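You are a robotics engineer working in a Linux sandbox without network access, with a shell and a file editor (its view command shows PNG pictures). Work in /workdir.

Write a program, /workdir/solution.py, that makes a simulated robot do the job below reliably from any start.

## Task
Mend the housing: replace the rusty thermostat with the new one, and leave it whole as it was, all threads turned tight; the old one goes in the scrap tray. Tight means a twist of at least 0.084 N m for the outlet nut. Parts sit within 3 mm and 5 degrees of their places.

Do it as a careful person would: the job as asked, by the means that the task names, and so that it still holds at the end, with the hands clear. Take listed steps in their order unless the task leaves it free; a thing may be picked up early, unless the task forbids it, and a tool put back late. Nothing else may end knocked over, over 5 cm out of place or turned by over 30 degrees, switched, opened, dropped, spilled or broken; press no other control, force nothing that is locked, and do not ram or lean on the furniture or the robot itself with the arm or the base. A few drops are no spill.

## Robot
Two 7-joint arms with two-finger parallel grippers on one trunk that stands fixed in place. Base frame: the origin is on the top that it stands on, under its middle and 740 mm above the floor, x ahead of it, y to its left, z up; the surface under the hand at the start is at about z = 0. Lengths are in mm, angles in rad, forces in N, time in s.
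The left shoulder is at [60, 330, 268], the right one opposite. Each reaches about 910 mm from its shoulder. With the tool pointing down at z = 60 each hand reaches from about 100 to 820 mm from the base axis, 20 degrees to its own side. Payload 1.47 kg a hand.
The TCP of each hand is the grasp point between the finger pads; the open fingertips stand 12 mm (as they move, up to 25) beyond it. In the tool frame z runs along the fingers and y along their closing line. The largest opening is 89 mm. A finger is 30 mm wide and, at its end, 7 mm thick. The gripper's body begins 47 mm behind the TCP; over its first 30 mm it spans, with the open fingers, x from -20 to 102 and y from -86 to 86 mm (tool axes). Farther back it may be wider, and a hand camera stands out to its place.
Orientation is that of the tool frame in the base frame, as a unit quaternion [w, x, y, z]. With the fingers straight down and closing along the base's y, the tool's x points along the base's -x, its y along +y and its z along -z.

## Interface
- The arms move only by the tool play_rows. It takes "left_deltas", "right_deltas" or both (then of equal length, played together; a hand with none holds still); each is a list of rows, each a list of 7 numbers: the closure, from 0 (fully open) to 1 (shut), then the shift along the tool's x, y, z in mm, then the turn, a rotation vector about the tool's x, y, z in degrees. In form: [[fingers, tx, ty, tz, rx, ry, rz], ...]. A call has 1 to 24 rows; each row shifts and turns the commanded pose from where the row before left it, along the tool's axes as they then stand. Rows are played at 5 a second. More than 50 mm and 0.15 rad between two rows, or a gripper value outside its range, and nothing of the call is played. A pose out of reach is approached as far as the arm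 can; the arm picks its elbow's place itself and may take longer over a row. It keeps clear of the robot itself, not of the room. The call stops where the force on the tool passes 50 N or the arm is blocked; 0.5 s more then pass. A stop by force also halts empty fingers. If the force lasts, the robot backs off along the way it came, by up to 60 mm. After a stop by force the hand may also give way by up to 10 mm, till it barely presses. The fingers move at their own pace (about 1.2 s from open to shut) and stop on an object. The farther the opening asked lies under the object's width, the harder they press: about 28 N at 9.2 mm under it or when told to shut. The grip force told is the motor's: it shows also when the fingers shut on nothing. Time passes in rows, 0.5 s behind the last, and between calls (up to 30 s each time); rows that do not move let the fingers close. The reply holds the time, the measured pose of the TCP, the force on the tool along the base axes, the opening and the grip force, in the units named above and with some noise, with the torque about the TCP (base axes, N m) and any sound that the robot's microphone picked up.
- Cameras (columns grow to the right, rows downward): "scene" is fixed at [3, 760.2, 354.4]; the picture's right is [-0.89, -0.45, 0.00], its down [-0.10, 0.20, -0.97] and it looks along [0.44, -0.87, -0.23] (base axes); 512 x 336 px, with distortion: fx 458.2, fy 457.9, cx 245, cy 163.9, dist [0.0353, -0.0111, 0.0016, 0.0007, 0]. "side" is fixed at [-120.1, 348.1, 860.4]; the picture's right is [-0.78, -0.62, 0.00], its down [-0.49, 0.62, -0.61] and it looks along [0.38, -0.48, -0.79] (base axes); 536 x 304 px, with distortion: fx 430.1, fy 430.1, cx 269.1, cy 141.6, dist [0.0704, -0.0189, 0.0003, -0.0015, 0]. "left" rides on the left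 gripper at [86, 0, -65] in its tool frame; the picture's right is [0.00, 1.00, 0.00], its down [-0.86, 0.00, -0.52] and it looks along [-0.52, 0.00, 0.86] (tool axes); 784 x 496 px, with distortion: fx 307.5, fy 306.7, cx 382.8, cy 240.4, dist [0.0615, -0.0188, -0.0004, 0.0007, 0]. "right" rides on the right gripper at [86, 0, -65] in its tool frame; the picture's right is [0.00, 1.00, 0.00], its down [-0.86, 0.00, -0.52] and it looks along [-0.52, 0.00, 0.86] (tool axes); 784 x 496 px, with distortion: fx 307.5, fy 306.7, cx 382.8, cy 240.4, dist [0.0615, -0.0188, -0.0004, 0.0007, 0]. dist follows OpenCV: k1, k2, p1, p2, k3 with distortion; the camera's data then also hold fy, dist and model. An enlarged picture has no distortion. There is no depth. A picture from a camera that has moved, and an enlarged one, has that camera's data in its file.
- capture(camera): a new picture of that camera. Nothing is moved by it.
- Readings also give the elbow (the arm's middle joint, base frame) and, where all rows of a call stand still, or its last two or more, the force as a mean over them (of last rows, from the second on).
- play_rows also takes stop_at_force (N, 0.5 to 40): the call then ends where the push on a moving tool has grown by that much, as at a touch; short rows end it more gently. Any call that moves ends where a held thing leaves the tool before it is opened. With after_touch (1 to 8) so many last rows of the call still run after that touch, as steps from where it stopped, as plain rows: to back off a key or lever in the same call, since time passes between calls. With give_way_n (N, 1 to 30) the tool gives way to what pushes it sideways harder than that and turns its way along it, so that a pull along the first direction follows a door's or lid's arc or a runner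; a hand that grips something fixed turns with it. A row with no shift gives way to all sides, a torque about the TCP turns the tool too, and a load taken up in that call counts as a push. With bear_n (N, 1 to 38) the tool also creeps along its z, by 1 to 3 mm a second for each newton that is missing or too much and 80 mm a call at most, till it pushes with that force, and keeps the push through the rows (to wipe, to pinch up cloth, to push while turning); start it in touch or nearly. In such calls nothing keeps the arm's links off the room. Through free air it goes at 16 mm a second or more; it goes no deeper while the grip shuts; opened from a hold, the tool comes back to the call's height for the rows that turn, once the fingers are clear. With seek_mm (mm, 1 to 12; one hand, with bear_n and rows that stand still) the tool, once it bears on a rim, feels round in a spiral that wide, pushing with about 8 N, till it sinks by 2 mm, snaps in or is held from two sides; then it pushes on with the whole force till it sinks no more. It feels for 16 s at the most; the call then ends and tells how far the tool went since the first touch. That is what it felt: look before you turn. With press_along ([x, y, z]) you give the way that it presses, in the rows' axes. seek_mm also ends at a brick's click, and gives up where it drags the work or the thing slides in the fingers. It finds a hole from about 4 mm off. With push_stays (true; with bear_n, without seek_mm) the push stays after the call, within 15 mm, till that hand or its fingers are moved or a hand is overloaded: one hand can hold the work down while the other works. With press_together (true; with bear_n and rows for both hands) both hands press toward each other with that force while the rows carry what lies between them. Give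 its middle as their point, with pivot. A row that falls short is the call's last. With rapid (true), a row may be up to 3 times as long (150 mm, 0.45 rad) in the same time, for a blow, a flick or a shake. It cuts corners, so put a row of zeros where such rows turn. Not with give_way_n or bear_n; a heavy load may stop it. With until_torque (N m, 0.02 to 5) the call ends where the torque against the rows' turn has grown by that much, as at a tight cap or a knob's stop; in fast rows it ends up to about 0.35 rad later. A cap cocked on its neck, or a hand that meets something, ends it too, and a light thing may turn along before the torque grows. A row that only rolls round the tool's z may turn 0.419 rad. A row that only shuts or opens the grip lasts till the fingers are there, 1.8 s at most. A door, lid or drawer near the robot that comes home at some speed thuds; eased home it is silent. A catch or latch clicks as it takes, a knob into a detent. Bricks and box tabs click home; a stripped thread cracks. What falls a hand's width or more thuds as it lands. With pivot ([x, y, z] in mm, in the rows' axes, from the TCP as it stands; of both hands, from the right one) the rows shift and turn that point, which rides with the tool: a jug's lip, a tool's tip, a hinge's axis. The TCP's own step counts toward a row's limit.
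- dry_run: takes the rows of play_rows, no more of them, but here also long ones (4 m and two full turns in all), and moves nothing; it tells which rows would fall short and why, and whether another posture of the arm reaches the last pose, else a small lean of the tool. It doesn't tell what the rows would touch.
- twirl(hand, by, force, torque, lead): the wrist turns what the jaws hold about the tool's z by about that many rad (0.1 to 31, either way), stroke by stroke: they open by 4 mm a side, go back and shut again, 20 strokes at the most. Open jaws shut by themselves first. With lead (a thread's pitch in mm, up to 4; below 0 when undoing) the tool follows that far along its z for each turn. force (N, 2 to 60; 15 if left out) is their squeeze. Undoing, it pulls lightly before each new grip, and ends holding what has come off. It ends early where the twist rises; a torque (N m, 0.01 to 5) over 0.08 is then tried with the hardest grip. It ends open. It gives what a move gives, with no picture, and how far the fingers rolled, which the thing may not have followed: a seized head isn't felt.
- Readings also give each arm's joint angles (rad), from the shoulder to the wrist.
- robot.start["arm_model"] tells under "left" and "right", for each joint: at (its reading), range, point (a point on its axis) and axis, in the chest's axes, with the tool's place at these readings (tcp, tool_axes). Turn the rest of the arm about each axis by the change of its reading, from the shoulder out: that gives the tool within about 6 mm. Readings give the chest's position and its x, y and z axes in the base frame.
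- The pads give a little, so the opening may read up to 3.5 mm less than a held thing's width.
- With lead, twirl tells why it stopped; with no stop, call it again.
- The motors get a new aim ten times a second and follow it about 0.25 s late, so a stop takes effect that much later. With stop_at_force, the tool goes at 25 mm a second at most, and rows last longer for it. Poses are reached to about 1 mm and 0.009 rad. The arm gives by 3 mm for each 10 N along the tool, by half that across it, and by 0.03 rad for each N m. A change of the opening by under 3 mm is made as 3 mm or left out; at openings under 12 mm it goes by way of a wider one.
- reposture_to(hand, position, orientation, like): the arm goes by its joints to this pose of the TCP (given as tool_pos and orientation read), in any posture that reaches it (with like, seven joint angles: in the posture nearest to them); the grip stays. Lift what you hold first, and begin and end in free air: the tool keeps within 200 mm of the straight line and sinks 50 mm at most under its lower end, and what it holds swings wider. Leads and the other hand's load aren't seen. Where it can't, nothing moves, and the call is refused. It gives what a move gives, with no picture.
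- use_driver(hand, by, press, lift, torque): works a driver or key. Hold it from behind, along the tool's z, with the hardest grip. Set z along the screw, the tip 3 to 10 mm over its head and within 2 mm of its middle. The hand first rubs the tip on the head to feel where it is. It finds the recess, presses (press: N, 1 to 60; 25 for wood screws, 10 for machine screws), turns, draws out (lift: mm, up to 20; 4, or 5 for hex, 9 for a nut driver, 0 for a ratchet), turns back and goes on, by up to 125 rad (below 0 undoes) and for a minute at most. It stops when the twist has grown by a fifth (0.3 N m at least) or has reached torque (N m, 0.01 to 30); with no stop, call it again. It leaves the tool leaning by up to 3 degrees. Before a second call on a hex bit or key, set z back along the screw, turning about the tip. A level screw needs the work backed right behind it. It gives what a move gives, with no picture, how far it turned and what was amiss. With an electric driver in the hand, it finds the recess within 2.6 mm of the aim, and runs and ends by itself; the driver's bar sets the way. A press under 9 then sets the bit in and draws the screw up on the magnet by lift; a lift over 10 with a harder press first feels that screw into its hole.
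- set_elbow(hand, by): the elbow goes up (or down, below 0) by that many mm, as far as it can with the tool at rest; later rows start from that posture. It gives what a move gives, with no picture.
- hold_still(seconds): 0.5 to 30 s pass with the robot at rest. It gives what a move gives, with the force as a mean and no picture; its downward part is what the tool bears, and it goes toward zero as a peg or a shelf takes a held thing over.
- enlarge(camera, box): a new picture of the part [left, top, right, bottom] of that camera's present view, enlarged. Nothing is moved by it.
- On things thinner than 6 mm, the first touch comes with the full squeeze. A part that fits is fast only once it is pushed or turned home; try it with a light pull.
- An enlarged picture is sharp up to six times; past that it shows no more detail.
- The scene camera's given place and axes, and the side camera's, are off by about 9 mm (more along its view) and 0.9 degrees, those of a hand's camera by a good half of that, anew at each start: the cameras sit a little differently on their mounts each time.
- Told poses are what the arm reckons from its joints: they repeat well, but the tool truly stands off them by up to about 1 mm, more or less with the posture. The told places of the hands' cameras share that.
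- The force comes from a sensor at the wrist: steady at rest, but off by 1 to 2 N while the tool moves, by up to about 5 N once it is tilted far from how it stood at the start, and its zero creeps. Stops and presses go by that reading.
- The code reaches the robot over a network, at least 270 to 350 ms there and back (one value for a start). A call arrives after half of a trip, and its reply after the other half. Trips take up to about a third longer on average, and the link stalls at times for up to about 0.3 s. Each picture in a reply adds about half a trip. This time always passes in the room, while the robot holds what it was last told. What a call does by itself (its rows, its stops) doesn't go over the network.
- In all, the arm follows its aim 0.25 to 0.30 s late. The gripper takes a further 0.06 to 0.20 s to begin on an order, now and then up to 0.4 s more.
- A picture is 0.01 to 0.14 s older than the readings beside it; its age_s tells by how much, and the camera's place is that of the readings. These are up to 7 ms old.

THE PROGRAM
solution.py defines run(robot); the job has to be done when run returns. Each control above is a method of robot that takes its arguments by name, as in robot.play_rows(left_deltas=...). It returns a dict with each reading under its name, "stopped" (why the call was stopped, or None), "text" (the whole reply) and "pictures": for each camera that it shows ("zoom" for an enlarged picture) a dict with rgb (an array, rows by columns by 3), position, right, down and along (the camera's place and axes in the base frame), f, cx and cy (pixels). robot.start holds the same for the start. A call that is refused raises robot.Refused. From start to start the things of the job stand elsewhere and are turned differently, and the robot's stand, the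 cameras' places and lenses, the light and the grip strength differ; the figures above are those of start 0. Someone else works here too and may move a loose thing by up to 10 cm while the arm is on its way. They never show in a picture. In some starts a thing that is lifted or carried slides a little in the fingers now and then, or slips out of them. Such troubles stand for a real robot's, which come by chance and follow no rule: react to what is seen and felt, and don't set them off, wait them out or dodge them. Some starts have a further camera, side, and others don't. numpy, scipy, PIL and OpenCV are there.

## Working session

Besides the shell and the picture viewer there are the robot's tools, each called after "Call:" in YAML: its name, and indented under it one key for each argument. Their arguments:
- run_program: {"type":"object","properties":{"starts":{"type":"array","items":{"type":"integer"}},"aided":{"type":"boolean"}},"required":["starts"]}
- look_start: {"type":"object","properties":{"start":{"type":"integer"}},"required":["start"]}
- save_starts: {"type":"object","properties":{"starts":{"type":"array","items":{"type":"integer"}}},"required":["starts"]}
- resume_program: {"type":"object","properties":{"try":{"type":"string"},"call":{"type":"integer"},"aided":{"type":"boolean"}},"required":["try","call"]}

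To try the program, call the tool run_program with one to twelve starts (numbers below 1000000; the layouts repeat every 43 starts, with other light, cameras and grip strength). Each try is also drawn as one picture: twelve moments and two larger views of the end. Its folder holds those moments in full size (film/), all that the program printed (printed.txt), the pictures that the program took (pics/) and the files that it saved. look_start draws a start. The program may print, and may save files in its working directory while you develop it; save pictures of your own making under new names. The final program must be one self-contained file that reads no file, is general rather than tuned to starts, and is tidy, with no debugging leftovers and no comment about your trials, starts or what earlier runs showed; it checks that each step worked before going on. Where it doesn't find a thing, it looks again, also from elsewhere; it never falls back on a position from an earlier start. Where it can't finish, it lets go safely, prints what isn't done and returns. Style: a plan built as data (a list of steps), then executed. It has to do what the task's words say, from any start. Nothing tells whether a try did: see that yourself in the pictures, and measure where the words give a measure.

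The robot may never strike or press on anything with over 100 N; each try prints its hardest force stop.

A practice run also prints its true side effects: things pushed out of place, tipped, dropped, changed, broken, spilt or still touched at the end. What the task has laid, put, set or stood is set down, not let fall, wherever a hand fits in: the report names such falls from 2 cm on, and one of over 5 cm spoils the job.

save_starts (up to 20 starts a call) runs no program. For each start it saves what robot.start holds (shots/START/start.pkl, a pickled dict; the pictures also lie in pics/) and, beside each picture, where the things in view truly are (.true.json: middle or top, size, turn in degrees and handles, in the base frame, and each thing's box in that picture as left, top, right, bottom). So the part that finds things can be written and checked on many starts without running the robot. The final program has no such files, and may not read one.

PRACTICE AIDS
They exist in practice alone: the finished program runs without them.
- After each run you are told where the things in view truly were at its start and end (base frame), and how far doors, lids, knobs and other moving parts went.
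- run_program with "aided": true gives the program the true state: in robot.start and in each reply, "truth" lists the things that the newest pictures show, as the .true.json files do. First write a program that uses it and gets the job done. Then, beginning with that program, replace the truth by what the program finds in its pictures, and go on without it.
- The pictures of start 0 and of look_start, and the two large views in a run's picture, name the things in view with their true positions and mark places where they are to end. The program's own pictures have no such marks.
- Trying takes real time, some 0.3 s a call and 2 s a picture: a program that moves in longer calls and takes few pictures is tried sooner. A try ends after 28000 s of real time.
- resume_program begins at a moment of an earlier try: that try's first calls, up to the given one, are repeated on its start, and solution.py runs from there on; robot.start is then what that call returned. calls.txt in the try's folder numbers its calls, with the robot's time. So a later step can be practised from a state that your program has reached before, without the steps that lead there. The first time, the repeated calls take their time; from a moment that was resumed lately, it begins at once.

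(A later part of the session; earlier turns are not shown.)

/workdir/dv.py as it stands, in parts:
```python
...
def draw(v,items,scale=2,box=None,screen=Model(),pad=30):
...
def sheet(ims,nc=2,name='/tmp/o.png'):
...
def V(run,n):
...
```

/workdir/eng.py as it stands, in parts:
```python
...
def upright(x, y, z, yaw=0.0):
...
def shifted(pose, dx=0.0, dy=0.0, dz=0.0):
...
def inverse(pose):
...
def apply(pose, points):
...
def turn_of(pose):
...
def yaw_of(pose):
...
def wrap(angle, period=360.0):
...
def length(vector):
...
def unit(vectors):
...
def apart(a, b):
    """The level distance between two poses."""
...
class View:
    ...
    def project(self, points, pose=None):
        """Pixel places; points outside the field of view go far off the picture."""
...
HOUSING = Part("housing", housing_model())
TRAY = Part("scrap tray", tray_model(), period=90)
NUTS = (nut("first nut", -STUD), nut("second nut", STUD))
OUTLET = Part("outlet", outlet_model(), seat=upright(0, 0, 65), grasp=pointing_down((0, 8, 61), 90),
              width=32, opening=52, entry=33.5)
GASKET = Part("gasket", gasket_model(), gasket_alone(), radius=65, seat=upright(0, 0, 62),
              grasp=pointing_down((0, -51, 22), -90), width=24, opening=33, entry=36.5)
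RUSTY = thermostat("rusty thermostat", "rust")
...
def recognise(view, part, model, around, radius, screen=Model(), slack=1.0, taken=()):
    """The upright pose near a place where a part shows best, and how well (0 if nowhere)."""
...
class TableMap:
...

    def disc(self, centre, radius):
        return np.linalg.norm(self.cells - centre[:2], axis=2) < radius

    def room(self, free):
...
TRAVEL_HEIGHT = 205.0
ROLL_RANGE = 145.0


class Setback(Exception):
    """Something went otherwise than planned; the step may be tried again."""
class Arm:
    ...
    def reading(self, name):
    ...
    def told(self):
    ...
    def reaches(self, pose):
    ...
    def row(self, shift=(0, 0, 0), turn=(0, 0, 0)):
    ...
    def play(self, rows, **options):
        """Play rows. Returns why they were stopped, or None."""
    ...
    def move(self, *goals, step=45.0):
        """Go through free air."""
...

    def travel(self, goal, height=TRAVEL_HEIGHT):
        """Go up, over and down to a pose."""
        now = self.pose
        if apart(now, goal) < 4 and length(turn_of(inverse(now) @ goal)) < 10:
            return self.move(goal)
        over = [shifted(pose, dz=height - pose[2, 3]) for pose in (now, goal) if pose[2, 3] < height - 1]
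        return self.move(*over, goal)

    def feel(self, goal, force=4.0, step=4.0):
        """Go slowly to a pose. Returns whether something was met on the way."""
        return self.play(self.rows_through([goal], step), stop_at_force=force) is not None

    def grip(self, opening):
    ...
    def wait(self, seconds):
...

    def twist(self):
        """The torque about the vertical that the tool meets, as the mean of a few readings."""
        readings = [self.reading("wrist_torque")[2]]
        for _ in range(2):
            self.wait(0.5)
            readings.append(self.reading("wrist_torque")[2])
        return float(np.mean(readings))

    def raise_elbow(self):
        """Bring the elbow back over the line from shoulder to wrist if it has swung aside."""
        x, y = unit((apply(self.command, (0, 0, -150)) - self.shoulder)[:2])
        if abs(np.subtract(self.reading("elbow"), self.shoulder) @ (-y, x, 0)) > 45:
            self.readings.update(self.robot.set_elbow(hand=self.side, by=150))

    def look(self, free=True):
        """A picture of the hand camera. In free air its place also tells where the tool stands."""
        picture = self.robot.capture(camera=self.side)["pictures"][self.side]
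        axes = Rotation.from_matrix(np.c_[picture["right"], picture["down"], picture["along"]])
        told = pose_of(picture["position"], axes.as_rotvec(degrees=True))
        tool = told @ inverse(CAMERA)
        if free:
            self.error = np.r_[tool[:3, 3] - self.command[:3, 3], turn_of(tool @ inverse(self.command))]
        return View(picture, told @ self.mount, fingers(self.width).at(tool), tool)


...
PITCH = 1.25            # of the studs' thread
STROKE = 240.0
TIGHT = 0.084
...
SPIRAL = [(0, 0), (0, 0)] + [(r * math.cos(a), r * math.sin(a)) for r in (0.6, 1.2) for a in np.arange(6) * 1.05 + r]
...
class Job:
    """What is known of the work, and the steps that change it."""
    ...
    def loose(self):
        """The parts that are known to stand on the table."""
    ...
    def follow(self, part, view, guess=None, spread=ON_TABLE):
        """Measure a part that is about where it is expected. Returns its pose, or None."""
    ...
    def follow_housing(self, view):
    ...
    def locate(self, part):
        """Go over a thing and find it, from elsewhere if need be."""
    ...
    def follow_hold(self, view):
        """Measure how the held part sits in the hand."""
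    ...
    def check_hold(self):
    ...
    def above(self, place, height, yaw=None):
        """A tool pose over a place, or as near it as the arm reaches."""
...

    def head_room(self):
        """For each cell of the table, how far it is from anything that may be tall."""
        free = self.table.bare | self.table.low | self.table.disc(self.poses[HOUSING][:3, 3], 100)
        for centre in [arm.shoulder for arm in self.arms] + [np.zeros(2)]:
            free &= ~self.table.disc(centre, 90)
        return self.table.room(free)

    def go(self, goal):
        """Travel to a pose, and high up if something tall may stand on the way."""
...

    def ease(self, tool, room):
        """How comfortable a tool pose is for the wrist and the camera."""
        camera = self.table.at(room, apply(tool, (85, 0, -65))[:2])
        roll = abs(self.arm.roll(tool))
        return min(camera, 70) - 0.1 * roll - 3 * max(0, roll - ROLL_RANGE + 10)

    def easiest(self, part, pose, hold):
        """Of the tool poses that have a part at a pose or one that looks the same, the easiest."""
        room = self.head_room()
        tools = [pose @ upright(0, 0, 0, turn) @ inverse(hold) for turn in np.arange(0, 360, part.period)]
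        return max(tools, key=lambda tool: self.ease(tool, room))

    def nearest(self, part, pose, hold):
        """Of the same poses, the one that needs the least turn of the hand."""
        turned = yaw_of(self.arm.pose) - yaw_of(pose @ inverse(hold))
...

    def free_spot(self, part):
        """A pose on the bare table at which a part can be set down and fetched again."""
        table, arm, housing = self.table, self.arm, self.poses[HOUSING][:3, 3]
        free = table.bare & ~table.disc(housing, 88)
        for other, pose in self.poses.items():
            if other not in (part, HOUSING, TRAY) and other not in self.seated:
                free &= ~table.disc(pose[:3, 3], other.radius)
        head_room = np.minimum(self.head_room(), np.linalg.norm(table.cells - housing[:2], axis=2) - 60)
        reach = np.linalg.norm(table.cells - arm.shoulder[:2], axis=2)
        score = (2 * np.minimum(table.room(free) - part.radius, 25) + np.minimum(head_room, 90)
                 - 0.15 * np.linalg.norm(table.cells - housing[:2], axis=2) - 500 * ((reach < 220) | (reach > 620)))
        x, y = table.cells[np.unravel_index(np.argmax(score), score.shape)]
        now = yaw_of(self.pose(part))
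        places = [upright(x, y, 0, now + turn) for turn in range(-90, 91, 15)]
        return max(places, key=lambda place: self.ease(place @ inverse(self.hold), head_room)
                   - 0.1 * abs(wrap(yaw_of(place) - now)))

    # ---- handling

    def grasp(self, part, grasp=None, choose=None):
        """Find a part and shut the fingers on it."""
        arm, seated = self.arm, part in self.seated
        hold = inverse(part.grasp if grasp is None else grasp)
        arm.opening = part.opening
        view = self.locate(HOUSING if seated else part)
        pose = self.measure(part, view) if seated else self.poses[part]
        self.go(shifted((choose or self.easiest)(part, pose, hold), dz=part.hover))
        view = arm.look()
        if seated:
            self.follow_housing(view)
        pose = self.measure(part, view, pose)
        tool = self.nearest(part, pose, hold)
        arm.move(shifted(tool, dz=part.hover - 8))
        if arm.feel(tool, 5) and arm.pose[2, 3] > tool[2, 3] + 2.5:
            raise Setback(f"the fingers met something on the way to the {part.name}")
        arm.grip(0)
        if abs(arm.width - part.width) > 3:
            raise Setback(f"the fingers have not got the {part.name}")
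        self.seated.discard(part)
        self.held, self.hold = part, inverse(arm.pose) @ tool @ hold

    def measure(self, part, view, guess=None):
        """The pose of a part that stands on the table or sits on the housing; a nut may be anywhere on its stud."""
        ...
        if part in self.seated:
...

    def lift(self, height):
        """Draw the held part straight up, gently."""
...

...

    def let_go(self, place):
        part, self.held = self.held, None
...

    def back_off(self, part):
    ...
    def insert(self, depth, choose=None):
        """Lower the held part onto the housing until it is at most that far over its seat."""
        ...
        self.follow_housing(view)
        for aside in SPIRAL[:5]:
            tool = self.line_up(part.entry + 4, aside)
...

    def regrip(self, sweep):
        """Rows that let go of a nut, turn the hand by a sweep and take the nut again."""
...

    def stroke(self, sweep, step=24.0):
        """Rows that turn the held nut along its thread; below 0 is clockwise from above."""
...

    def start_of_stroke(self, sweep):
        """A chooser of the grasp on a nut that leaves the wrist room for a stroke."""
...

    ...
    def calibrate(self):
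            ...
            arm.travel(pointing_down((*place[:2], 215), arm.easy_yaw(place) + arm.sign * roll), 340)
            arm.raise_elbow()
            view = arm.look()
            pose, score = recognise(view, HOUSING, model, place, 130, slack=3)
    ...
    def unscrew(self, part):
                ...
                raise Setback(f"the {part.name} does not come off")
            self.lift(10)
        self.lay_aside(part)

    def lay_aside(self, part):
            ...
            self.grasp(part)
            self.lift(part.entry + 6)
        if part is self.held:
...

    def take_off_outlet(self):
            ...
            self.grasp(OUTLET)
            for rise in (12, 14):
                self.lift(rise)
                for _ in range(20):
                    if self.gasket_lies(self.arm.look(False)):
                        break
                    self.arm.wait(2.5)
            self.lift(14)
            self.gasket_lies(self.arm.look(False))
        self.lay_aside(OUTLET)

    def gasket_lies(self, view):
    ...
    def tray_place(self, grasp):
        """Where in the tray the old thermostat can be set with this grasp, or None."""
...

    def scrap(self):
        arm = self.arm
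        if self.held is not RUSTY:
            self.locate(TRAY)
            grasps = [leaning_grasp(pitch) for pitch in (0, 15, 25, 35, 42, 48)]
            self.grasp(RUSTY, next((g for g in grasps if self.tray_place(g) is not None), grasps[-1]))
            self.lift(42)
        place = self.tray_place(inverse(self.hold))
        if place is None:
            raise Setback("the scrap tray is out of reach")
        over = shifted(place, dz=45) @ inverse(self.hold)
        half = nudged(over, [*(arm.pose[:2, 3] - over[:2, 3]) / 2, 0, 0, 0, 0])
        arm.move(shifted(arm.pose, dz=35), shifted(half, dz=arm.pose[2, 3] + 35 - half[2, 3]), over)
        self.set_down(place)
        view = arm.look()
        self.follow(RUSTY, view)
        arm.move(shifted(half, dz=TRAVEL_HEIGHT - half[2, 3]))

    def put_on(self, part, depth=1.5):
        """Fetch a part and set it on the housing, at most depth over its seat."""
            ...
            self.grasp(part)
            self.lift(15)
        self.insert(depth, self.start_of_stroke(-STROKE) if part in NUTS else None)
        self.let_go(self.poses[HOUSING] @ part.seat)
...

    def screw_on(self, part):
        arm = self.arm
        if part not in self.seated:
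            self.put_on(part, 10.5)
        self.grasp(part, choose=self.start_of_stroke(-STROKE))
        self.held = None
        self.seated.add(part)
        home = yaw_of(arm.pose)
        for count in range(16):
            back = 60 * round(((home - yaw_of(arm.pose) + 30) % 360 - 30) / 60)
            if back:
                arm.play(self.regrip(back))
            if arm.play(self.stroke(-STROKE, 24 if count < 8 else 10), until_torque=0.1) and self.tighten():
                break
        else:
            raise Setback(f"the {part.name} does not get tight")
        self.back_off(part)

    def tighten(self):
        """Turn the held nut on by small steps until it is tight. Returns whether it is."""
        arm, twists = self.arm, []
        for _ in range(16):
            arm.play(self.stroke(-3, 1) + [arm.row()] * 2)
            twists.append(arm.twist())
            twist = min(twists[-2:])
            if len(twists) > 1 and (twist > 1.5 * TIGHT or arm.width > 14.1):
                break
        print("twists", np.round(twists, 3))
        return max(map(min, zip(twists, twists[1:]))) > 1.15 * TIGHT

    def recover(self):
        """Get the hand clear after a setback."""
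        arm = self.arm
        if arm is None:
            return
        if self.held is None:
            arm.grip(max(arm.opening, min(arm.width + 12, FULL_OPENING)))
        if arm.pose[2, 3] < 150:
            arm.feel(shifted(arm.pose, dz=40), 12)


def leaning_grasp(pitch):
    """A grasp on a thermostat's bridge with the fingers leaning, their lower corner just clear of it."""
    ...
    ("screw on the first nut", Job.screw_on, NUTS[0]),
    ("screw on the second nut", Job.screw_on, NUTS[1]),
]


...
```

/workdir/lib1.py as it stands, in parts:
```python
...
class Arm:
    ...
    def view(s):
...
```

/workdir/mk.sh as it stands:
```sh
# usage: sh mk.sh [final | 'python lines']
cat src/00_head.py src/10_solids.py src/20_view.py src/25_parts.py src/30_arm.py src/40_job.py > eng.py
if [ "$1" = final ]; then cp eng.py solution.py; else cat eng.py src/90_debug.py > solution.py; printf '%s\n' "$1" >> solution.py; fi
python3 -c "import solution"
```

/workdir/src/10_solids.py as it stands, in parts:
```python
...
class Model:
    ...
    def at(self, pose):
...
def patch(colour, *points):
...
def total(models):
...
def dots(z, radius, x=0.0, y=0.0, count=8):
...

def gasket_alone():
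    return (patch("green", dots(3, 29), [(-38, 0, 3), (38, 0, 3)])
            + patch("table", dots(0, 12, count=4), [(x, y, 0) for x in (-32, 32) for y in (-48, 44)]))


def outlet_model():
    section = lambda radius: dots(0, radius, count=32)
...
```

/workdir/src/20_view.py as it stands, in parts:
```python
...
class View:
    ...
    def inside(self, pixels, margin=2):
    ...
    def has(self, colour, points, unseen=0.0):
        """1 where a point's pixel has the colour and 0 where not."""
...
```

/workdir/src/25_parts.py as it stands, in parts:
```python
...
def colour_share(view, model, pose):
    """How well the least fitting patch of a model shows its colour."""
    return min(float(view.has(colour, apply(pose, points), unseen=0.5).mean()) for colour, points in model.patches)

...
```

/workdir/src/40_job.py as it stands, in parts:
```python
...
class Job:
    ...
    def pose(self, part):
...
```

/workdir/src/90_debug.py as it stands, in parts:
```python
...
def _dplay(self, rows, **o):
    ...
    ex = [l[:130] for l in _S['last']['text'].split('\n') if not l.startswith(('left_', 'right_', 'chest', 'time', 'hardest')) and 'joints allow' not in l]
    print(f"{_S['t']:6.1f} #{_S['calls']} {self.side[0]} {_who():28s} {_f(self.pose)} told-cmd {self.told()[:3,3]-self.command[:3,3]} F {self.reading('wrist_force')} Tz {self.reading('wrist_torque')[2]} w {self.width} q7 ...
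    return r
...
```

```bash
cd /workdir && cat > t12.py <<'E'
from dv import *
import time
ims=[]
for run,ns in (('017_start1',(128,130,132,134,136,139)),('017_start2',(127,129,131,133,135,138)),('017_start5',(118,120,122,124,126,129))):
    for n in ns:
        v=V(run,n); t=[x for x in v.truth if 'gasket' in x['name']][0]
        t0=time.time(); p,s=recognise(v,GASKET,GASKET.model+GASKET.alone,np.array(t['centre'])+[40,30,0],220)
        c=apply(p,(0,-12,1.5)) if p is not None else None
        print(run,n,t['centre'],t['yaw'],'->',c,p is not None and round(yaw_of(p),1),round(s,2),round(time.time()-t0,1))
        if n in (128,127,118,130) and p is not None: ims.append(draw(v,[(GASKET.model,p)]))
sheet(ims[:4],4)
E
python3 t12.py
```

```text
017_start1 128 [266.0, -114.0, 2.0] -45.0 -> [ 283.3  -113.58    3.47] 36.2 0.25 0.1
017_start1 130 [266.0, -114.0, 2.0] -45.0 -> [ 267.21 -113.34    1.65] -44.9 0.89 0.1
017_start1 132 [266.0, -114.0, 2.0] -45.0 -> [ 285.86 -112.54    1.84] 45.2 0.28 0.1
017_start1 134 [266.0, -114.0, 2.0] -45.0 -> [ 285.66 -112.24    1.34] 45.1 0.35 0.1
017_start1 136 [266.0, -114.0, 2.0] -45.0 -> [ 267.83 -113.56   -0.  ] -45.0 0.74 0.1
017_start1 139 [266.0, -114.0, 2.0] -45.0 -> [ 267.6  -113.59    1.1 ] -44.8 0.88 0.1
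017_start2 127 [646.0, -172.0, 2.0] -61.0 -> [ 645.67 -171.65    0.87] -60.5 0.8 0.1
017_start2 129 [646.0, -172.0, 2.0] -61.0 -> [ 645.61 -171.43    0.78] -60.6 0.85 0.1
017_start2 131 [646.0, -172.0, 2.0] -61.0 -> None False 0.0 0.0
017_start2 133 [646.0, -172.0, 2.0] -61.0 -> [ 647.52 -169.6     1.33] -60.3 0.83 0.2
017_start2 135 [646.0, -172.0, 2.0] -61.0 -> [ 647.43 -169.94    0.89] -60.3 0.81 0.2
017_start2 138 [646.0, -172.0, 2.0] -61.0 -> [ 646.41 -154.49    1.49] -156.9 0.63 0.1
017_start5 118 [392.0, 271.0, 2.0] -90.0 -> [393.22 270.36   1.92] -90.6 0.87 0.1
017_start5 120 [392.0, 271.0, 2.0] -90.0 -> [392.85 270.5    1.46] -90.5 0.89 0.1
017_start5 122 [392.0, 271.0, 2.0] -90.0 -> [394.16 269.57   0.91] -90.7 0.88 0.1
017_start5 124 [392.0, 271.0, 2.0] -90.0 -> [393.5  268.97   1.29] -90.7 0.87 0.1
017_start5 126 [392.0, 271.0, 2.0] -90.0 -> None False 0.0 0.0
017_start5 129 [392.0, 271.0, 2.0] -90.0 -> [394.22 269.1    0.59] -90.6 0.87 0.1
```

```bash
cd /workdir && python3 - <<'E'
from dv import *
ims=[]
for run,n in (('017_start1',128),('017_start1',132),('017_start2',138),('017_start5',118)):
    v=V(run,n); t=[x for x in v.truth if 'gasket' in x['name']][0]
    c=v.project(np.array([t['centre']],float))[0].astype(int); x0,y0=max(c[0]-110,0),max(c[1]-90,0)
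    a=v.rgb[y0:y0+180,x0:x0+220]; m=np.zeros_like(v.rgb); m[v.colours['green']]=(0,255,0); m[v.colours['table']]=(0,0,200)
    im=np.zeros((360,220,3),np.uint8); im[:a.shape[0],:a.shape[1]]=255*(a/255.)**.7; im[180:180+a.shape[0],:a.shape[1]]=m[y0:y0+180,x0:x0+220]
    ims.append(cv2.resize(im,None,fx=1.5,fy=1.5))
sheet(ims,4)
E
```

```text
(no output)
```

View /tmp/o.png

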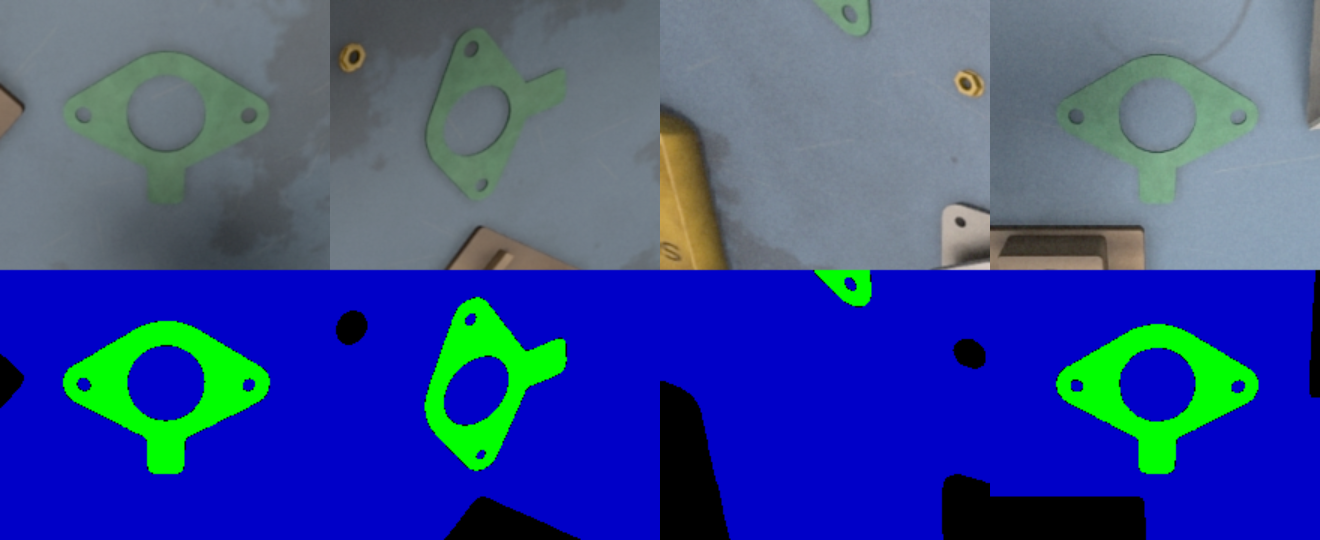

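```bash
cd /workdir && cat > ed.py <<'E'
def sub(path, a, b, n=1):
    path='/workdir/src/'+{'H':'00_head.py','S':'10_solids.py','V':'20_view.py','P':'25_parts.py','A':'30_arm.py','J':'40_job.py','D':'90_debug.py'}.get(path,path)
    s=open(path).read(); assert s.count(a)>=1, 'missing: '+a; assert n!=1 or s.count(a)==1, 'many: '+a
    open(path,'w').write(s.replace(a,b))
def between(path, a, b, new):
    path='/workdir/src/'+{'H':'00_head.py','S':'10_solids.py','V':'20_view.py','P':'25_parts.py','A':'30_arm.py','J':'40_job.py','D':'90_debug.py'}.get(path,path)
    s=open(path).read(); assert s.count(a)==1, 'start: '+a; i=s.index(a); j=s.index(b,i+len(a)) if b else len(s)
    open(path,'w').write(s[:i]+new+s[j:])
E
python3 - <<'E'
from ed import *
between('S','def gasket_alone():','def outlet_model','''def gasket_alone():
    return (patch("green", dots(3, 29)) + total(patch("green", [(x * 38, 0, 3), (x * 56, 0, 3)]) for x in (-1, 1))
            + patch("table", dots(0, 14, count=4)) + patch("table", [(0, 44, 0), (0, 54, 0), (-23, -48, 0), (23, -48, 0)]))


''')
sub('P','''    return min(float(view.has(colour, apply(pose, points), unseen=0.5).mean()) for colour, points in model.patches)''',
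'''    if not view.inside(view.project(pose[None, :3, 3]), 15)[0]:
        return 0.0
    return min(float(view.has(colour, apply(pose, points), unseen=0.5).mean()) for colour, points in model.patches)''')
E
sh mk.sh ''; python3 t12.py | cut -c1-100
```

```text
017_start1 128 [266.0, -114.0, 2.0] -45.0 -> [ 266.75 -113.38    1.17] -44.9 0.79 0.1
017_start1 130 [266.0, -114.0, 2.0] -45.0 -> [ 267.2  -113.35    1.6 ] -44.9 0.88 0.1
017_start1 132 [266.0, -114.0, 2.0] -45.0 -> [ 267.25 -112.96    0.38] -44.9 0.84 0.1
017_start1 134 [266.0, -114.0, 2.0] -45.0 -> [ 267.41 -113.4     0.65] -45.1 0.9 0.1
017_start1 136 [266.0, -114.0, 2.0] -45.0 -> [ 267.83 -113.56   -0.  ] -45.0 0.74 0.1
017_start1 139 [266.0, -114.0, 2.0] -45.0 -> [ 267.6  -113.59    1.1 ] -44.8 0.88 0.1
017_start2 127 [646.0, -172.0, 2.0] -61.0 -> [ 645.67 -171.65    0.87] -60.5 0.8 0.1
017_start2 129 [646.0, -172.0, 2.0] -61.0 -> [ 645.61 -171.43    0.78] -60.6 0.85 0.1
017_start2 131 [646.0, -172.0, 2.0] -61.0 -> None False 0.0 0.0
017_start2 133 [646.0, -172.0, 2.0] -61.0 -> [ 647.52 -169.6     1.33] -60.3 0.83 0.1
017_start2 135 [646.0, -172.0, 2.0] -61.0 -> [ 647.05 -169.6     1.51] -60.3 0.82 0.1
017_start2 138 [646.0, -172.0, 2.0] -61.0 -> None False 0.0 0.0
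017_start5 118 [392.0, 271.0, 2.0] -90.0 -> [393.22 270.36   1.92] -90.6 0.87 0.1
017_start5 120 [392.0, 271.0, 2.0] -90.0 -> [392.85 270.5    1.46] -90.5 0.89 0.1
017_start5 122 [392.0, 271.0, 2.0] -90.0 -> [394.16 269.57   0.91] -90.7 0.88 0.1
017_start5 124 [392.0, 271.0, 2.0] -90.0 -> [393.5  268.97   1.29] -90.7 0.87 0.1
017_start5 126 [392.0, 271.0, 2.0] -90.0 -> None False 0.0 0.0
017_start5 129 [392.0, 271.0, 2.0] -90.0 -> [394.45 269.16   0.34] -90.5 0.87 0.1
```

```bash
cd /workdir && python3 - <<'E'
from ed import *
sub('A','ROLL_RANGE = 145.0','ROLL_RANGE = 145.0\nFINGERTIP = 25.0        # beyond the TCP')
between('A','    def travel(self','    def feel(','''    def raised(self, pose, height):
        """A pose raised to a height, or as far as the arm reaches."""
        poses = [shifted(pose, dz=dz) for dz in np.linspace(max(height - pose[2, 3], 0), 0, 16)]
        return next(filter(self.reaches, poses), pose)

    def travel(self, goal, height=TRAVEL_HEIGHT):
        """Go up, over and down to a pose."""
        way = [self.pose, goal]
        if apart(*way) < 4 and length(turn_of(inverse(way[0]) @ goal)) < 10:
            return self.move(goal)
        near, far = sorted(way, key=lambda pose: self.raised(pose, height)[2, 3], reverse=True)
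        if self.raised(far, height)[2, 3] < height - 1:
            way.insert(1, shifted(far, *(near[:2, 3] - far[:2, 3]) / 2))
        self.move(*(self.raised(pose, height) for pose in way), goal)
        return self.raise_elbow()

''')
between('A','    def twist(self','    def look(','''    def twist(self):
        """The torque about the vertical that the tool meets, as the mean of a few readings."""
        readings = []
        for _ in range(3):
            self.wait(0.5)
            readings.append(self.reading("wrist_torque")[2])
        return float(np.mean(readings))

    def raise_elbow(self):
        """Bring the elbow back over the line from shoulder to wrist, and unwind the arm if need be."""
        x, y = unit((apply(self.command, (0, 0, -150)) - self.shoulder)[:2])
        if abs(np.subtract(self.reading("elbow"), self.shoulder) @ (-y, x, 0)) > 45:
            self.readings.update(self.robot.set_elbow(hand=self.side, by=150))
        joints = self.reading("joint angles")
        if abs(joints[2]) > 1.4 and self.command[2, 3] > TRAVEL_HEIGHT - 5:
            like = [-self.sign * math.atan2(y, x), 0.2, 0, joints[3], 0, joints[5],
                    self.sign * math.radians(self.roll(self.command))]
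            self.readings.update(self.robot.reposture_to(hand=self.side, position=self.reading("tool_pos"),
                                                         orientation=self.reading("orientation"), like=like))
            self.command = self.told()

''')
sub('P','''    def disc(self, centre, radius):
        return np.linalg.norm(self.cells - centre[:2], axis=2) < radius
''','''    def distance(self, place):
        return np.linalg.norm(self.cells - place[:2], axis=2)
''')
between('J','    def head_room(self','    def go(','''    def off_robot(self):
        """The cells of the table that are clear of the robot's own feet."""
        feet = [arm.shoulder for arm in self.arms] + [np.array([20.0, 0.0])]
        return np.min([self.table.distance(foot) for foot in feet], axis=0) > 100

    def head_room(self):
        """For each cell of the table, how far it is from anything that may be tall."""
        table = self.table
        free = table.bare | table.low | (table.distance(self.poses[HOUSING][:3, 3]) < 100)
        return table.room(free & self.off_robot())

    def hand_room(self):
        """The same for a hand that is down at the table."""
        bulky = [HOUSING] + [part for part in self.loose() if part is OUTLET]
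        return np.min([self.head_room()] + [self.table.distance(self.poses[part][:3, 3]) - 60 for part in bulky], axis=0)

''')
between('J','    def ease(self','    def nearest(','''    def ease(self, tool, room):
        """How comfortable a tool pose is for the wrist, the camera and the fingers' links."""
        camera, *links = self.table.at(room, apply(tool, [(85, 0, -65), (0, -50, -40), (0, 50, -40)])[:, :2])
        roll = abs(self.arm.roll(tool))
        return min(camera, 70) + 2 * min(*links, 30) - 0.1 * roll - 4 * max(0, roll - ROLL_RANGE + 10)

    def easiest(self, part, pose, hold):
        """Of the tool poses that have a part at a pose or one that looks the same, the easiest."""
        room = self.head_room() if pose[2, 3] > 20 else self.hand_room()
        tools = [pose @ upright(0, 0, 0, turn) @ inverse(hold) for turn in np.arange(0, 360, part.period)]
        return max(tools, key=lambda tool: self.ease(tool, room))

''')
between('J','    def free_spot(self','    def measure(','''    def free_spot(self, part):
        """A pose on the bare table at which a part can be set down and fetched again; big parts choose first."""
        table, room = self.table, self.hand_room()
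        away, reach = table.distance(self.poses[HOUSING][:3, 3]), table.distance(self.arm.shoulder)
        free = table.bare & self.off_robot() & (away > 88)
        for other in self.loose():
            free &= table.distance(self.poses[other][:3, 3]) > other.radius
        for claimant in [big for big in (OUTLET, GASKET) if big in self.seated or big is part] + [part]:
            spare = table.room(free) - claimant.radius
            score = (2 * np.minimum(spare, 25) + 4 * np.minimum(spare, 0) + np.minimum(room, 90) - 0.15 * away
                     - 500 * ((reach < 220) | (reach > 620)))
            spot = table.cells[np.unravel_index(np.argmax(score), score.shape)]
            free &= table.distance(spot) > claimant.radius
            if claimant is part:
                break
        now = yaw_of(self.pose(part))
        places = [upright(*spot, 0, now + turn) for turn in range(-120, 121, 15)]
        return max(places, key=lambda place: self.ease(place @ inverse(self.hold), room)
                   - 0.1 * abs(wrap(yaw_of(place) - now)))

    # ---- handling

    def grasp(self, part, grasp=None, choose=None):
        """Find a part and shut the fingers on it."""
        arm, seated = self.arm, part in self.seated
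        hold = inverse(part.grasp if grasp is None else grasp)
        arm.opening = part.opening
        view = self.locate(HOUSING if seated else part)
        pose = self.measure(part, view) if seated else self.poses[part]
        self.go(shifted((choose or self.easiest)(part, pose, hold), dz=part.hover))
        view = arm.look()
        if seated:
            self.follow_housing(view)
        pose = self.measure(part, view, pose)
        tool = self.nearest(part, pose, hold)
        arm.move(shifted(tool, dz=part.hover - 8))
        if arm.feel(tool, 5) and arm.pose[2, 3] > max(tool[2, 3], FINGERTIP) + 2.5:
            raise Setback(f"the fingers met something on the way to the {part.name}")
        self.hold = inverse(arm.pose) @ tool @ hold
        if tool[2, 3] < FINGERTIP:
            arm.move(shifted(arm.pose, dz=-1))
        arm.grip(0)
        if abs(arm.width - part.width) > 3:
            raise Setback(f"the fingers have not got the {part.name}")

''')
between('J','    def lift(self','    def let_go(','''    def lift(self, part, height):
        """Draw the gripped part straight up, gently."""
        self.held = part
        self.seated.discard(part)
        stuck = self.arm.feel(shifted(self.arm.pose, dz=height), 12)
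        self.check_hold()
        if stuck:
            raise Setback(f"the {part.name} sticks")

    def set_down(self, place):
        """Lower the held part to a pose until it touches, and let go."""
        arm, part = self.arm, self.held
        self.go(shifted(place, dz=45) @ inverse(self.hold))
        self.follow_hold(arm.look())
        tool = place @ inverse(self.hold)
        arm.move(shifted(tool, dz=42))
        touched = arm.feel(shifted(tool, dz=14), 4) or arm.feel(shifted(tool, dz=-4), 3.5, step=2)
        self.check_hold()
        if touched and arm.pose[2, 3] > max(tool[2, 3], FINGERTIP) + 5:
            self.table.bare &= self.table.distance(place[:3, 3]) > 50
            raise Setback(f"something is in the way of the {part.name}")
        self.let_go(place)

''')
sub('J','for aside in SPIRAL[:5]:','for aside in SPIRAL:')
between('J','    def stroke(self','    def start_of_stroke','''    def stroke(self, sweep, step=24.0, pitch=PITCH):
        """Rows that turn the held nut along its thread; below 0 is clockwise from above."""
        count = round(abs(sweep) / step)
        rises = np.diff(np.round(np.linspace(0, pitch * sweep / 360, count + 1), 1))
        return [self.arm.row((0, 0, -rise), (0, 0, -sweep / count)) for rise in rises]

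''')
sub('J','''            arm.raise_elbow()
''','')
sub('J','            self.lift(10)\n','            self.lift(part, 10)\n')
sub('J','self.lift(part.entry + 6)','self.lift(part, part.entry + 6)')
sub('J','                self.lift(rise)\n','                self.lift(OUTLET, rise)\n')
sub('J','''            self.lift(14)
            self.gasket_lies(self.arm.look(False))
''','''            self.lift(OUTLET, 14)
''')
sub('J','''                for _ in range(20):
                    if self.gasket_lies(self.arm.look(False)):
                        break
                    self.arm.wait(2.5)''','''                for _ in range(looks):
                    self.arm.wait(8)
                    if self.gasket_lies(self.arm.look(False)):
                        break''')
sub('J','for rise in (12, 14):','for rise, looks in ((12, 8), (14, 20)):')
between('J','    def scrap(self','    def put_on(','''    def scrap(self):
        self.locate(TRAY)
        if self.held is not RUSTY:
            grasps = [leaning_grasp(pitch) for pitch in (0, 15, 25, 35, 42, 48)]
            self.grasp(RUSTY, next((g for g in grasps if self.tray_place(g) is not None), grasps[-1]))
            self.lift(RUSTY, 42)
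        place = self.tray_place(inverse(self.hold))
        if place is None:
            raise Setback("the scrap tray is out of reach")
        self.go(shifted(place, dz=45) @ inverse(self.hold))
        if self.follow(TRAY, self.arm.look()) is None:
            raise Setback("the scrap tray is not where it was")
        self.set_down(place)
        self.follow(RUSTY, self.arm.look())

''')
sub('J','            self.lift(15)\n','            self.lift(part, 15)\n')
between('J','    def screw_on(self','    def recover(','''    def screw_on(self, part):
        arm = self.arm
        if part not in self.seated:
            self.put_on(part, 10.5)
        self.grasp(part, choose=self.start_of_stroke(-STROKE))
        home, lowest, zero = yaw_of(arm.pose), (self.pose(part) @ part.grasp)[2, 3], arm.twist()
        for _ in range(16):
            back = 60 * round(((home - yaw_of(arm.pose) + 30) % 360 - 30) / 60)
            if back:
                arm.play(self.regrip(back))
            height = arm.pose[2, 3] - lowest
            rows = self.stroke(-STROKE, 24 if height > 2.5 else 10, PITCH if height > 0 else 0)
            if arm.play(rows, until_torque=0.1) and self.tighten(zero):
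                break
        else:
            raise Setback(f"the {part.name} does not get tight")
        self.back_off(part)
        view = arm.look()
        self.follow_housing(view)
        if self.measure(part, view)[2, 3] > self.pose(part)[2, 3] + 3:
            self.unscrew(part)
            raise Setback(f"the {part.name} has jammed above its seat")

    def tighten(self, zero):
        """Turn the held nut on by small steps until it is tight. Returns whether it is."""
        arm, twists = self.arm, []
        for _ in range(16):
            arm.play(self.stroke(-3, 1))
            twists.append(arm.twist() - zero)
            if len(twists) > 1 and (min(twists[-2:]) > 1.5 * TIGHT or arm.width > 14.1):
                break
        print("twists", round(zero, 3), np.round(twists, 3))
        return max(map(min, zip(twists, twists[1:]))) > 1.15 * TIGHT

    def withdraw(self):
        self.arm.travel(self.above(self.poses[HOUSING][:3, 3], 260))

''')
sub('J','''    ("screw on the second nut", Job.screw_on, NUTS[1]),
''','''    ("screw on the second nut", Job.screw_on, NUTS[1]),
    ("take the hand away", Job.withdraw),
''')
sub('J','''        for centre in''','''        for centre in''',n=0) if False else None
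sub('D','''q7 {math.degrees(self.reading('joint angles')[6]):.0f} el {[int(v) for v in self.reading('elbow')]}"''','''q3,7 {math.degrees(self.reading('joint angles')[2]):.0f} {math.degrees(self.reading('joint angles')[6]):.0f}"''')
E
grep -n 'disc(' src/*.py; sh mk.sh ''
```

```text
(no output)
```

Call:
run_program:
  starts: [0,1,2,4,6,11]
  aided: true

```text
start 0: the program ran to its end; ended at 1396 s after 890 calls; force stops 0; side effects: none; picture: runs/018_start0/film.png
truly, at the start (base frame, mm): new thermostat middle [312.0, 175.0, 21.0], turned -51.0 degrees; outlet gasket middle [218.0, 50.0, 64.0], turned -90.0 degrees; water outlet middle [246.0, 50.0, 102.0], turned -90.0 degrees; outlet nut middle [230.0, 99.0, 90.0], turned -90.0 degrees; outlet nut middle [230.0, 1.0, 90.0], turned -90.0 degrees; scrap tray top [260.0, -270.0, 4.0], turned -90.0 degrees; thermostat leaflet middle [511.0, 109.0, 133.0], turned -94.0 degrees; thermostat housing middle [226.0, 50.0, 49.0], turned -90.0 degrees; spares board middle [240.0, 340.0, 17.0], turned -90.0 degrees; scrap tray middle [260.0, -270.0, 15.0], turned -90.0 degrees
truly, at the end (base frame, mm): new thermostat middle [228.0, 49.0, 56.0], turned -92.0 degrees; outlet gasket middle [216.0, 50.0, 64.0], turned -92.0 degrees; water outlet middle [244.0, 49.0, 101.0], turned -92.0 degrees; outlet nut middle [230.0, 98.0, 90.0], turned 120.0 degrees; outlet nut middle [227.0, 1.0, 90.0], turned -178.0 degrees; rusty thermostat middle [245.0, -256.0, 25.0], turned -73.0 degrees; scrap tray top [260.0, -270.0, 4.0], turned -90.0 degrees; thermostat housing middle [224.0, 50.0, 49.0], turned -92.0 degrees; thermostat leaflet middle [511.0, 109.0, 133.0], turned -94.0 degrees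; spares board middle [240.0, 340.0, 17.0], turned -90.0 degrees; scrap tray middle [260.0, -270.0, 15.0], turned -90.0 degrees
setback (take off the outlet): the outlet is nowhere to be seen
setback (screw on the first nut): the first nut does not go onto its seat
setback (screw on the first nut): the first nut does not go onto its seat
setback (screw on the first nut): the first nut does not go onto its seat
END 1395.5 890 pics 268 cpu 65.612223223

start 1: the program ran to its end; ended at 558 s after 230 calls; force stops 0; side effects: stat gasket is still touched; picture: runs/018_start1/film.png
truly, at the start (base frame, mm): new thermostat middle [273.0, 81.0, 21.0], turned -163.0 degrees; outlet gasket middle [450.0, 18.0, 64.0], turned 0.0 degrees; water outlet middle [450.0, 46.0, 102.0], turned 0.0 degrees; outlet nut middle [401.0, 30.0, 90.0], turned 0.0 degrees; outlet nut middle [499.0, 30.0, 90.0], turned 0.0 degrees; scrap tray top [770.0, 60.0, 4.0], turned 0.0 degrees; thermostat leaflet middle [367.0, 336.0, 133.0], turned 4.0 degrees; thermostat housing middle [450.0, 26.0, 49.0], turned 0.0 degrees; spares board middle [160.0, 40.0, 17.0], turned 0.0 degrees
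truly, at the end (base frame, mm): new thermostat middle [450.0, 30.0, 56.0], turned -179.0 degrees; outlet gasket middle [262.0, -72.0, 316.0], turned 65.0 degrees; water outlet middle [435.0, -154.0, 37.0], turned 105.0 degrees; outlet nut middle [316.0, -34.0, 5.0], turned -180.0 degrees; outlet nut middle [366.0, 155.0, 5.0], turned -102.0 degrees; rusty thermostat middle [759.0, 48.0, 25.0], turned 29.0 degrees; scrap tray top [770.0, 60.0, 4.0], turned 0.0 degrees; thermostat housing middle [450.0, 26.0, 49.0], turned 0.0 degrees; spares board middle [160.0, 40.0, 17.0], turned 0.0 degrees; thermostat leaflet middle [367.0, 336.0, 133.0], turned 4.0 degrees
setback (put the gasket back): the housing is not where it was
setback (put the gasket back): the housing is nowhere to be seen
setback (put the gasket back): the housing is nowhere to be seen
NOT DONE: put the gasket back; put the outlet back; screw on the first nut; screw on the second nut; take the hand away
END 557.1 230 pics 67 cpu 30.190908266

start 2: the program ran to its end; ended at 605 s after 243 calls; force stops 0; side effects: stat gasket is still touched; picture: runs/018_start2/film.png
truly, at the start (base frame, mm): new thermostat middle [338.0, -23.0, 21.0], turned 39.0 degrees; outlet gasket middle [500.0, 18.0, 64.0], turned 0.0 degrees; water outlet middle [500.0, 46.0, 102.0], turned 0.0 degrees; outlet nut middle [451.0, 30.0, 90.0], turned 0.0 degrees; outlet nut middle [549.0, 30.0, 90.0], turned 0.0 degrees; scrap tray top [820.0, 60.0, 4.0], turned 0.0 degrees; thermostat leaflet middle [564.0, 279.0, 133.0], turned 1.0 degrees; thermostat housing middle [500.0, 26.0, 49.0], turned 0.0 degrees; spares board middle [210.0, 40.0, 17.0], turned 0.0 degrees
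truly, at the end (base frame, mm): new thermostat middle [500.0, 31.0, 56.0], turned 0.0 degrees; outlet gasket middle [314.0, -77.0, 316.0], turned 59.0 degrees; water outlet middle [486.0, -154.0, 37.0], turned 105.0 degrees; outlet nut middle [360.0, 86.0, 5.0], turned -120.0 degrees; outlet nut middle [606.0, -80.0, 5.0], turned 150.0 degrees; rusty thermostat middle [808.0, 49.0, 25.0], turned 26.0 degrees; scrap tray top [820.0, 60.0, 4.0], turned 0.0 degrees; thermostat housing middle [500.0, 26.0, 49.0], turned 0.0 degrees; spares board middle [210.0, 40.0, 17.0], turned 0.0 degrees; thermostat leaflet middle [564.0, 279.0, 133.0], turned 1.0 degrees
setback (put the gasket back): the housing is nowhere to be seen
setback (put the gasket back): the housing is nowhere to be seen
setback (put the gasket back): the housing is nowhere to be seen
NOT DONE: put the gasket back; put the outlet back; screw on the first nut; screw on the second nut; take the hand away
END 604.1 243 pics 75 cpu 34.895351592

start 4: the program ran to its end; ended at 630 s after 254 calls; force stops 0; side effects: stat gasket is still touched; picture: runs/018_start4/film.png
truly, at the start (base frame, mm): new thermostat middle [416.0, 122.0, 21.0], turned -110.0 degrees; outlet gasket middle [550.0, 18.0, 64.0], turned 0.0 degrees; water outlet middle [550.0, 46.0, 102.0], turned 0.0 degrees; outlet nut middle [501.0, 30.0, 90.0], turned 0.0 degrees; outlet nut middle [599.0, 30.0, 90.0], turned 0.0 degrees; scrap tray top [870.0, 60.0, 4.0], turned 0.0 degrees; thermostat leaflet middle [431.0, 312.0, 133.0], turned -8.0 degrees; thermostat housing middle [550.0, 26.0, 49.0], turned 0.0 degrees; spares board middle [260.0, 40.0, 17.0], turned 0.0 degrees
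truly, at the end (base frame, mm): new thermostat middle [550.0, 30.0, 56.0], turned -180.0 degrees; outlet gasket middle [346.0, -74.0, 317.0], turned 56.0 degrees; water outlet middle [536.0, -154.0, 37.0], turned 105.0 degrees; outlet nut middle [369.0, 37.0, 5.0], turned -119.0 degrees; outlet nut middle [436.0, -184.0, 5.0], turned -132.0 degrees; rusty thermostat middle [840.0, 28.0, 25.0], turned 24.0 degrees; scrap tray top [870.0, 60.0, 4.0], turned 0.0 degrees; spares board middle [260.0, 40.0, 17.0], turned 0.0 degrees; thermostat housing middle [550.0, 26.0, 49.0], turned 0.0 degrees; thermostat leaflet middle [431.0, 312.0, 133.0], turned -8.0 degrees
setback (put the gasket back): the housing is nowhere to be seen
setback (put the gasket back): the housing is nowhere to be seen
setback (put the gasket back): the housing is nowhere to be seen
NOT DONE: put the gasket back; put the outlet back; screw on the first nut; screw on the second nut; take the hand away
END 629.8 254 pics 78 cpu 36.434953442

start 6: the program ran to its end; ended at 892 s after 424 calls; force stops 0; side effects: none; picture: runs/018_start6/film.png
truly, at the start (base frame, mm): new thermostat middle [330.0, 166.0, 21.0], turned 21.0 degrees; outlet gasket middle [218.0, 50.0, 64.0], turned -90.0 degrees; water outlet middle [246.0, 50.0, 102.0], turned -90.0 degrees; outlet nut middle [230.0, 99.0, 90.0], turned -90.0 degrees; outlet nut middle [230.0, 1.0, 90.0], turned -90.0 degrees; scrap tray top [260.0, -270.0, 4.0], turned -90.0 degrees; thermostat leaflet middle [528.0, 77.0, 133.0], turned -86.0 degrees; spares board middle [240.0, 340.0, 17.0], turned -90.0 degrees; scrap tray middle [260.0, -270.0, 15.0], turned -90.0 degrees; thermostat housing middle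 [226.0, 50.0, 49.0], turned -90.0 degrees
truly, at the end (base frame, mm): new thermostat middle [230.0, 48.0, 56.0], turned -90.0 degrees; outlet gasket middle [219.0, 48.0, 64.0], turned -90.0 degrees; water outlet middle [246.0, 48.0, 101.0], turned -90.0 degrees; outlet nut middle [231.0, 98.0, 90.0], turned 124.0 degrees; outlet nut middle [231.0, 0.0, 90.0], turned -55.0 degrees; rusty thermostat middle [245.0, -256.0, 25.0], turned -72.0 degrees; scrap tray top [260.0, -270.0, 4.0], turned -90.0 degrees; thermostat housing middle [227.0, 49.0, 49.0], turned -90.0 degrees; thermostat leaflet middle [528.0, 77.0, 133.0], turned -86.0 degrees; scrap tray middle [260.0, -270.0, 15.0], turned -90.0 degrees
setback (take off the outlet): the outlet is nowhere to be seen
END 892.2 424 pics 94 cpu 34.907069921

start 11: the program ran to its end; ended at 1187 s after 805 calls; force stops 0; side effects: stat nut is still touched; picture: runs/018_start11/film.png
truly, at the start (base frame, mm): new thermostat middle [225.0, 202.0, 21.0], turned -11.0 degrees; outlet gasket middle [218.0, 50.0, 64.0], turned -90.0 degrees; water outlet middle [246.0, 50.0, 102.0], turned -90.0 degrees; outlet nut middle [230.0, 99.0, 90.0], turned -90.0 degrees; outlet nut middle [230.0, 1.0, 90.0], turned -90.0 degrees; scrap tray top [260.0, -270.0, 4.0], turned -90.0 degrees; thermostat leaflet middle [487.0, 62.0, 133.0], turned -86.0 degrees; spares board middle [240.0, 340.0, 17.0], turned -90.0 degrees; thermostat housing middle [226.0, 50.0, 49.0], turned -90.0 degrees; scrap tray middle [260.0, -270.0, 15.0], turned -90.0 degrees
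truly, at the end (base frame, mm): new thermostat middle [229.0, 50.0, 56.0], turned -90.0 degrees; outlet gasket middle [218.0, 49.0, 64.0], turned -90.0 degrees; water outlet middle [245.0, 50.0, 102.0], turned -90.0 degrees; outlet nut middle [230.0, 97.0, 146.0], turned 149.0 degrees; outlet nut middle [365.0, 359.0, 5.0], turned -177.0 degrees; rusty thermostat middle [246.0, -256.0, 25.0], turned -72.0 degrees; scrap tray top [260.0, -270.0, 4.0], turned -90.0 degrees; thermostat housing middle [226.0, 50.0, 49.0], turned -90.0 degrees; thermostat leaflet middle [487.0, 62.0, 133.0], turned -86.0 degrees; spares board middle [240.0, 340.0, 17.0], turned -90.0 degrees; scrap tray middle [260.0, -270.0, 15.0], turned -90.0 degrees
setback (screw on the first nut): the first nut does not go onto its seat
setback (screw on the first nut): the first nut does not go onto its seat
setback (screw on the first nut): the first nut does not go onto its seat
NOT DONE: screw on the first nut; screw on the second nut; take the hand away
END 1186.5 805 pics 284 cpu 67.369715773
```

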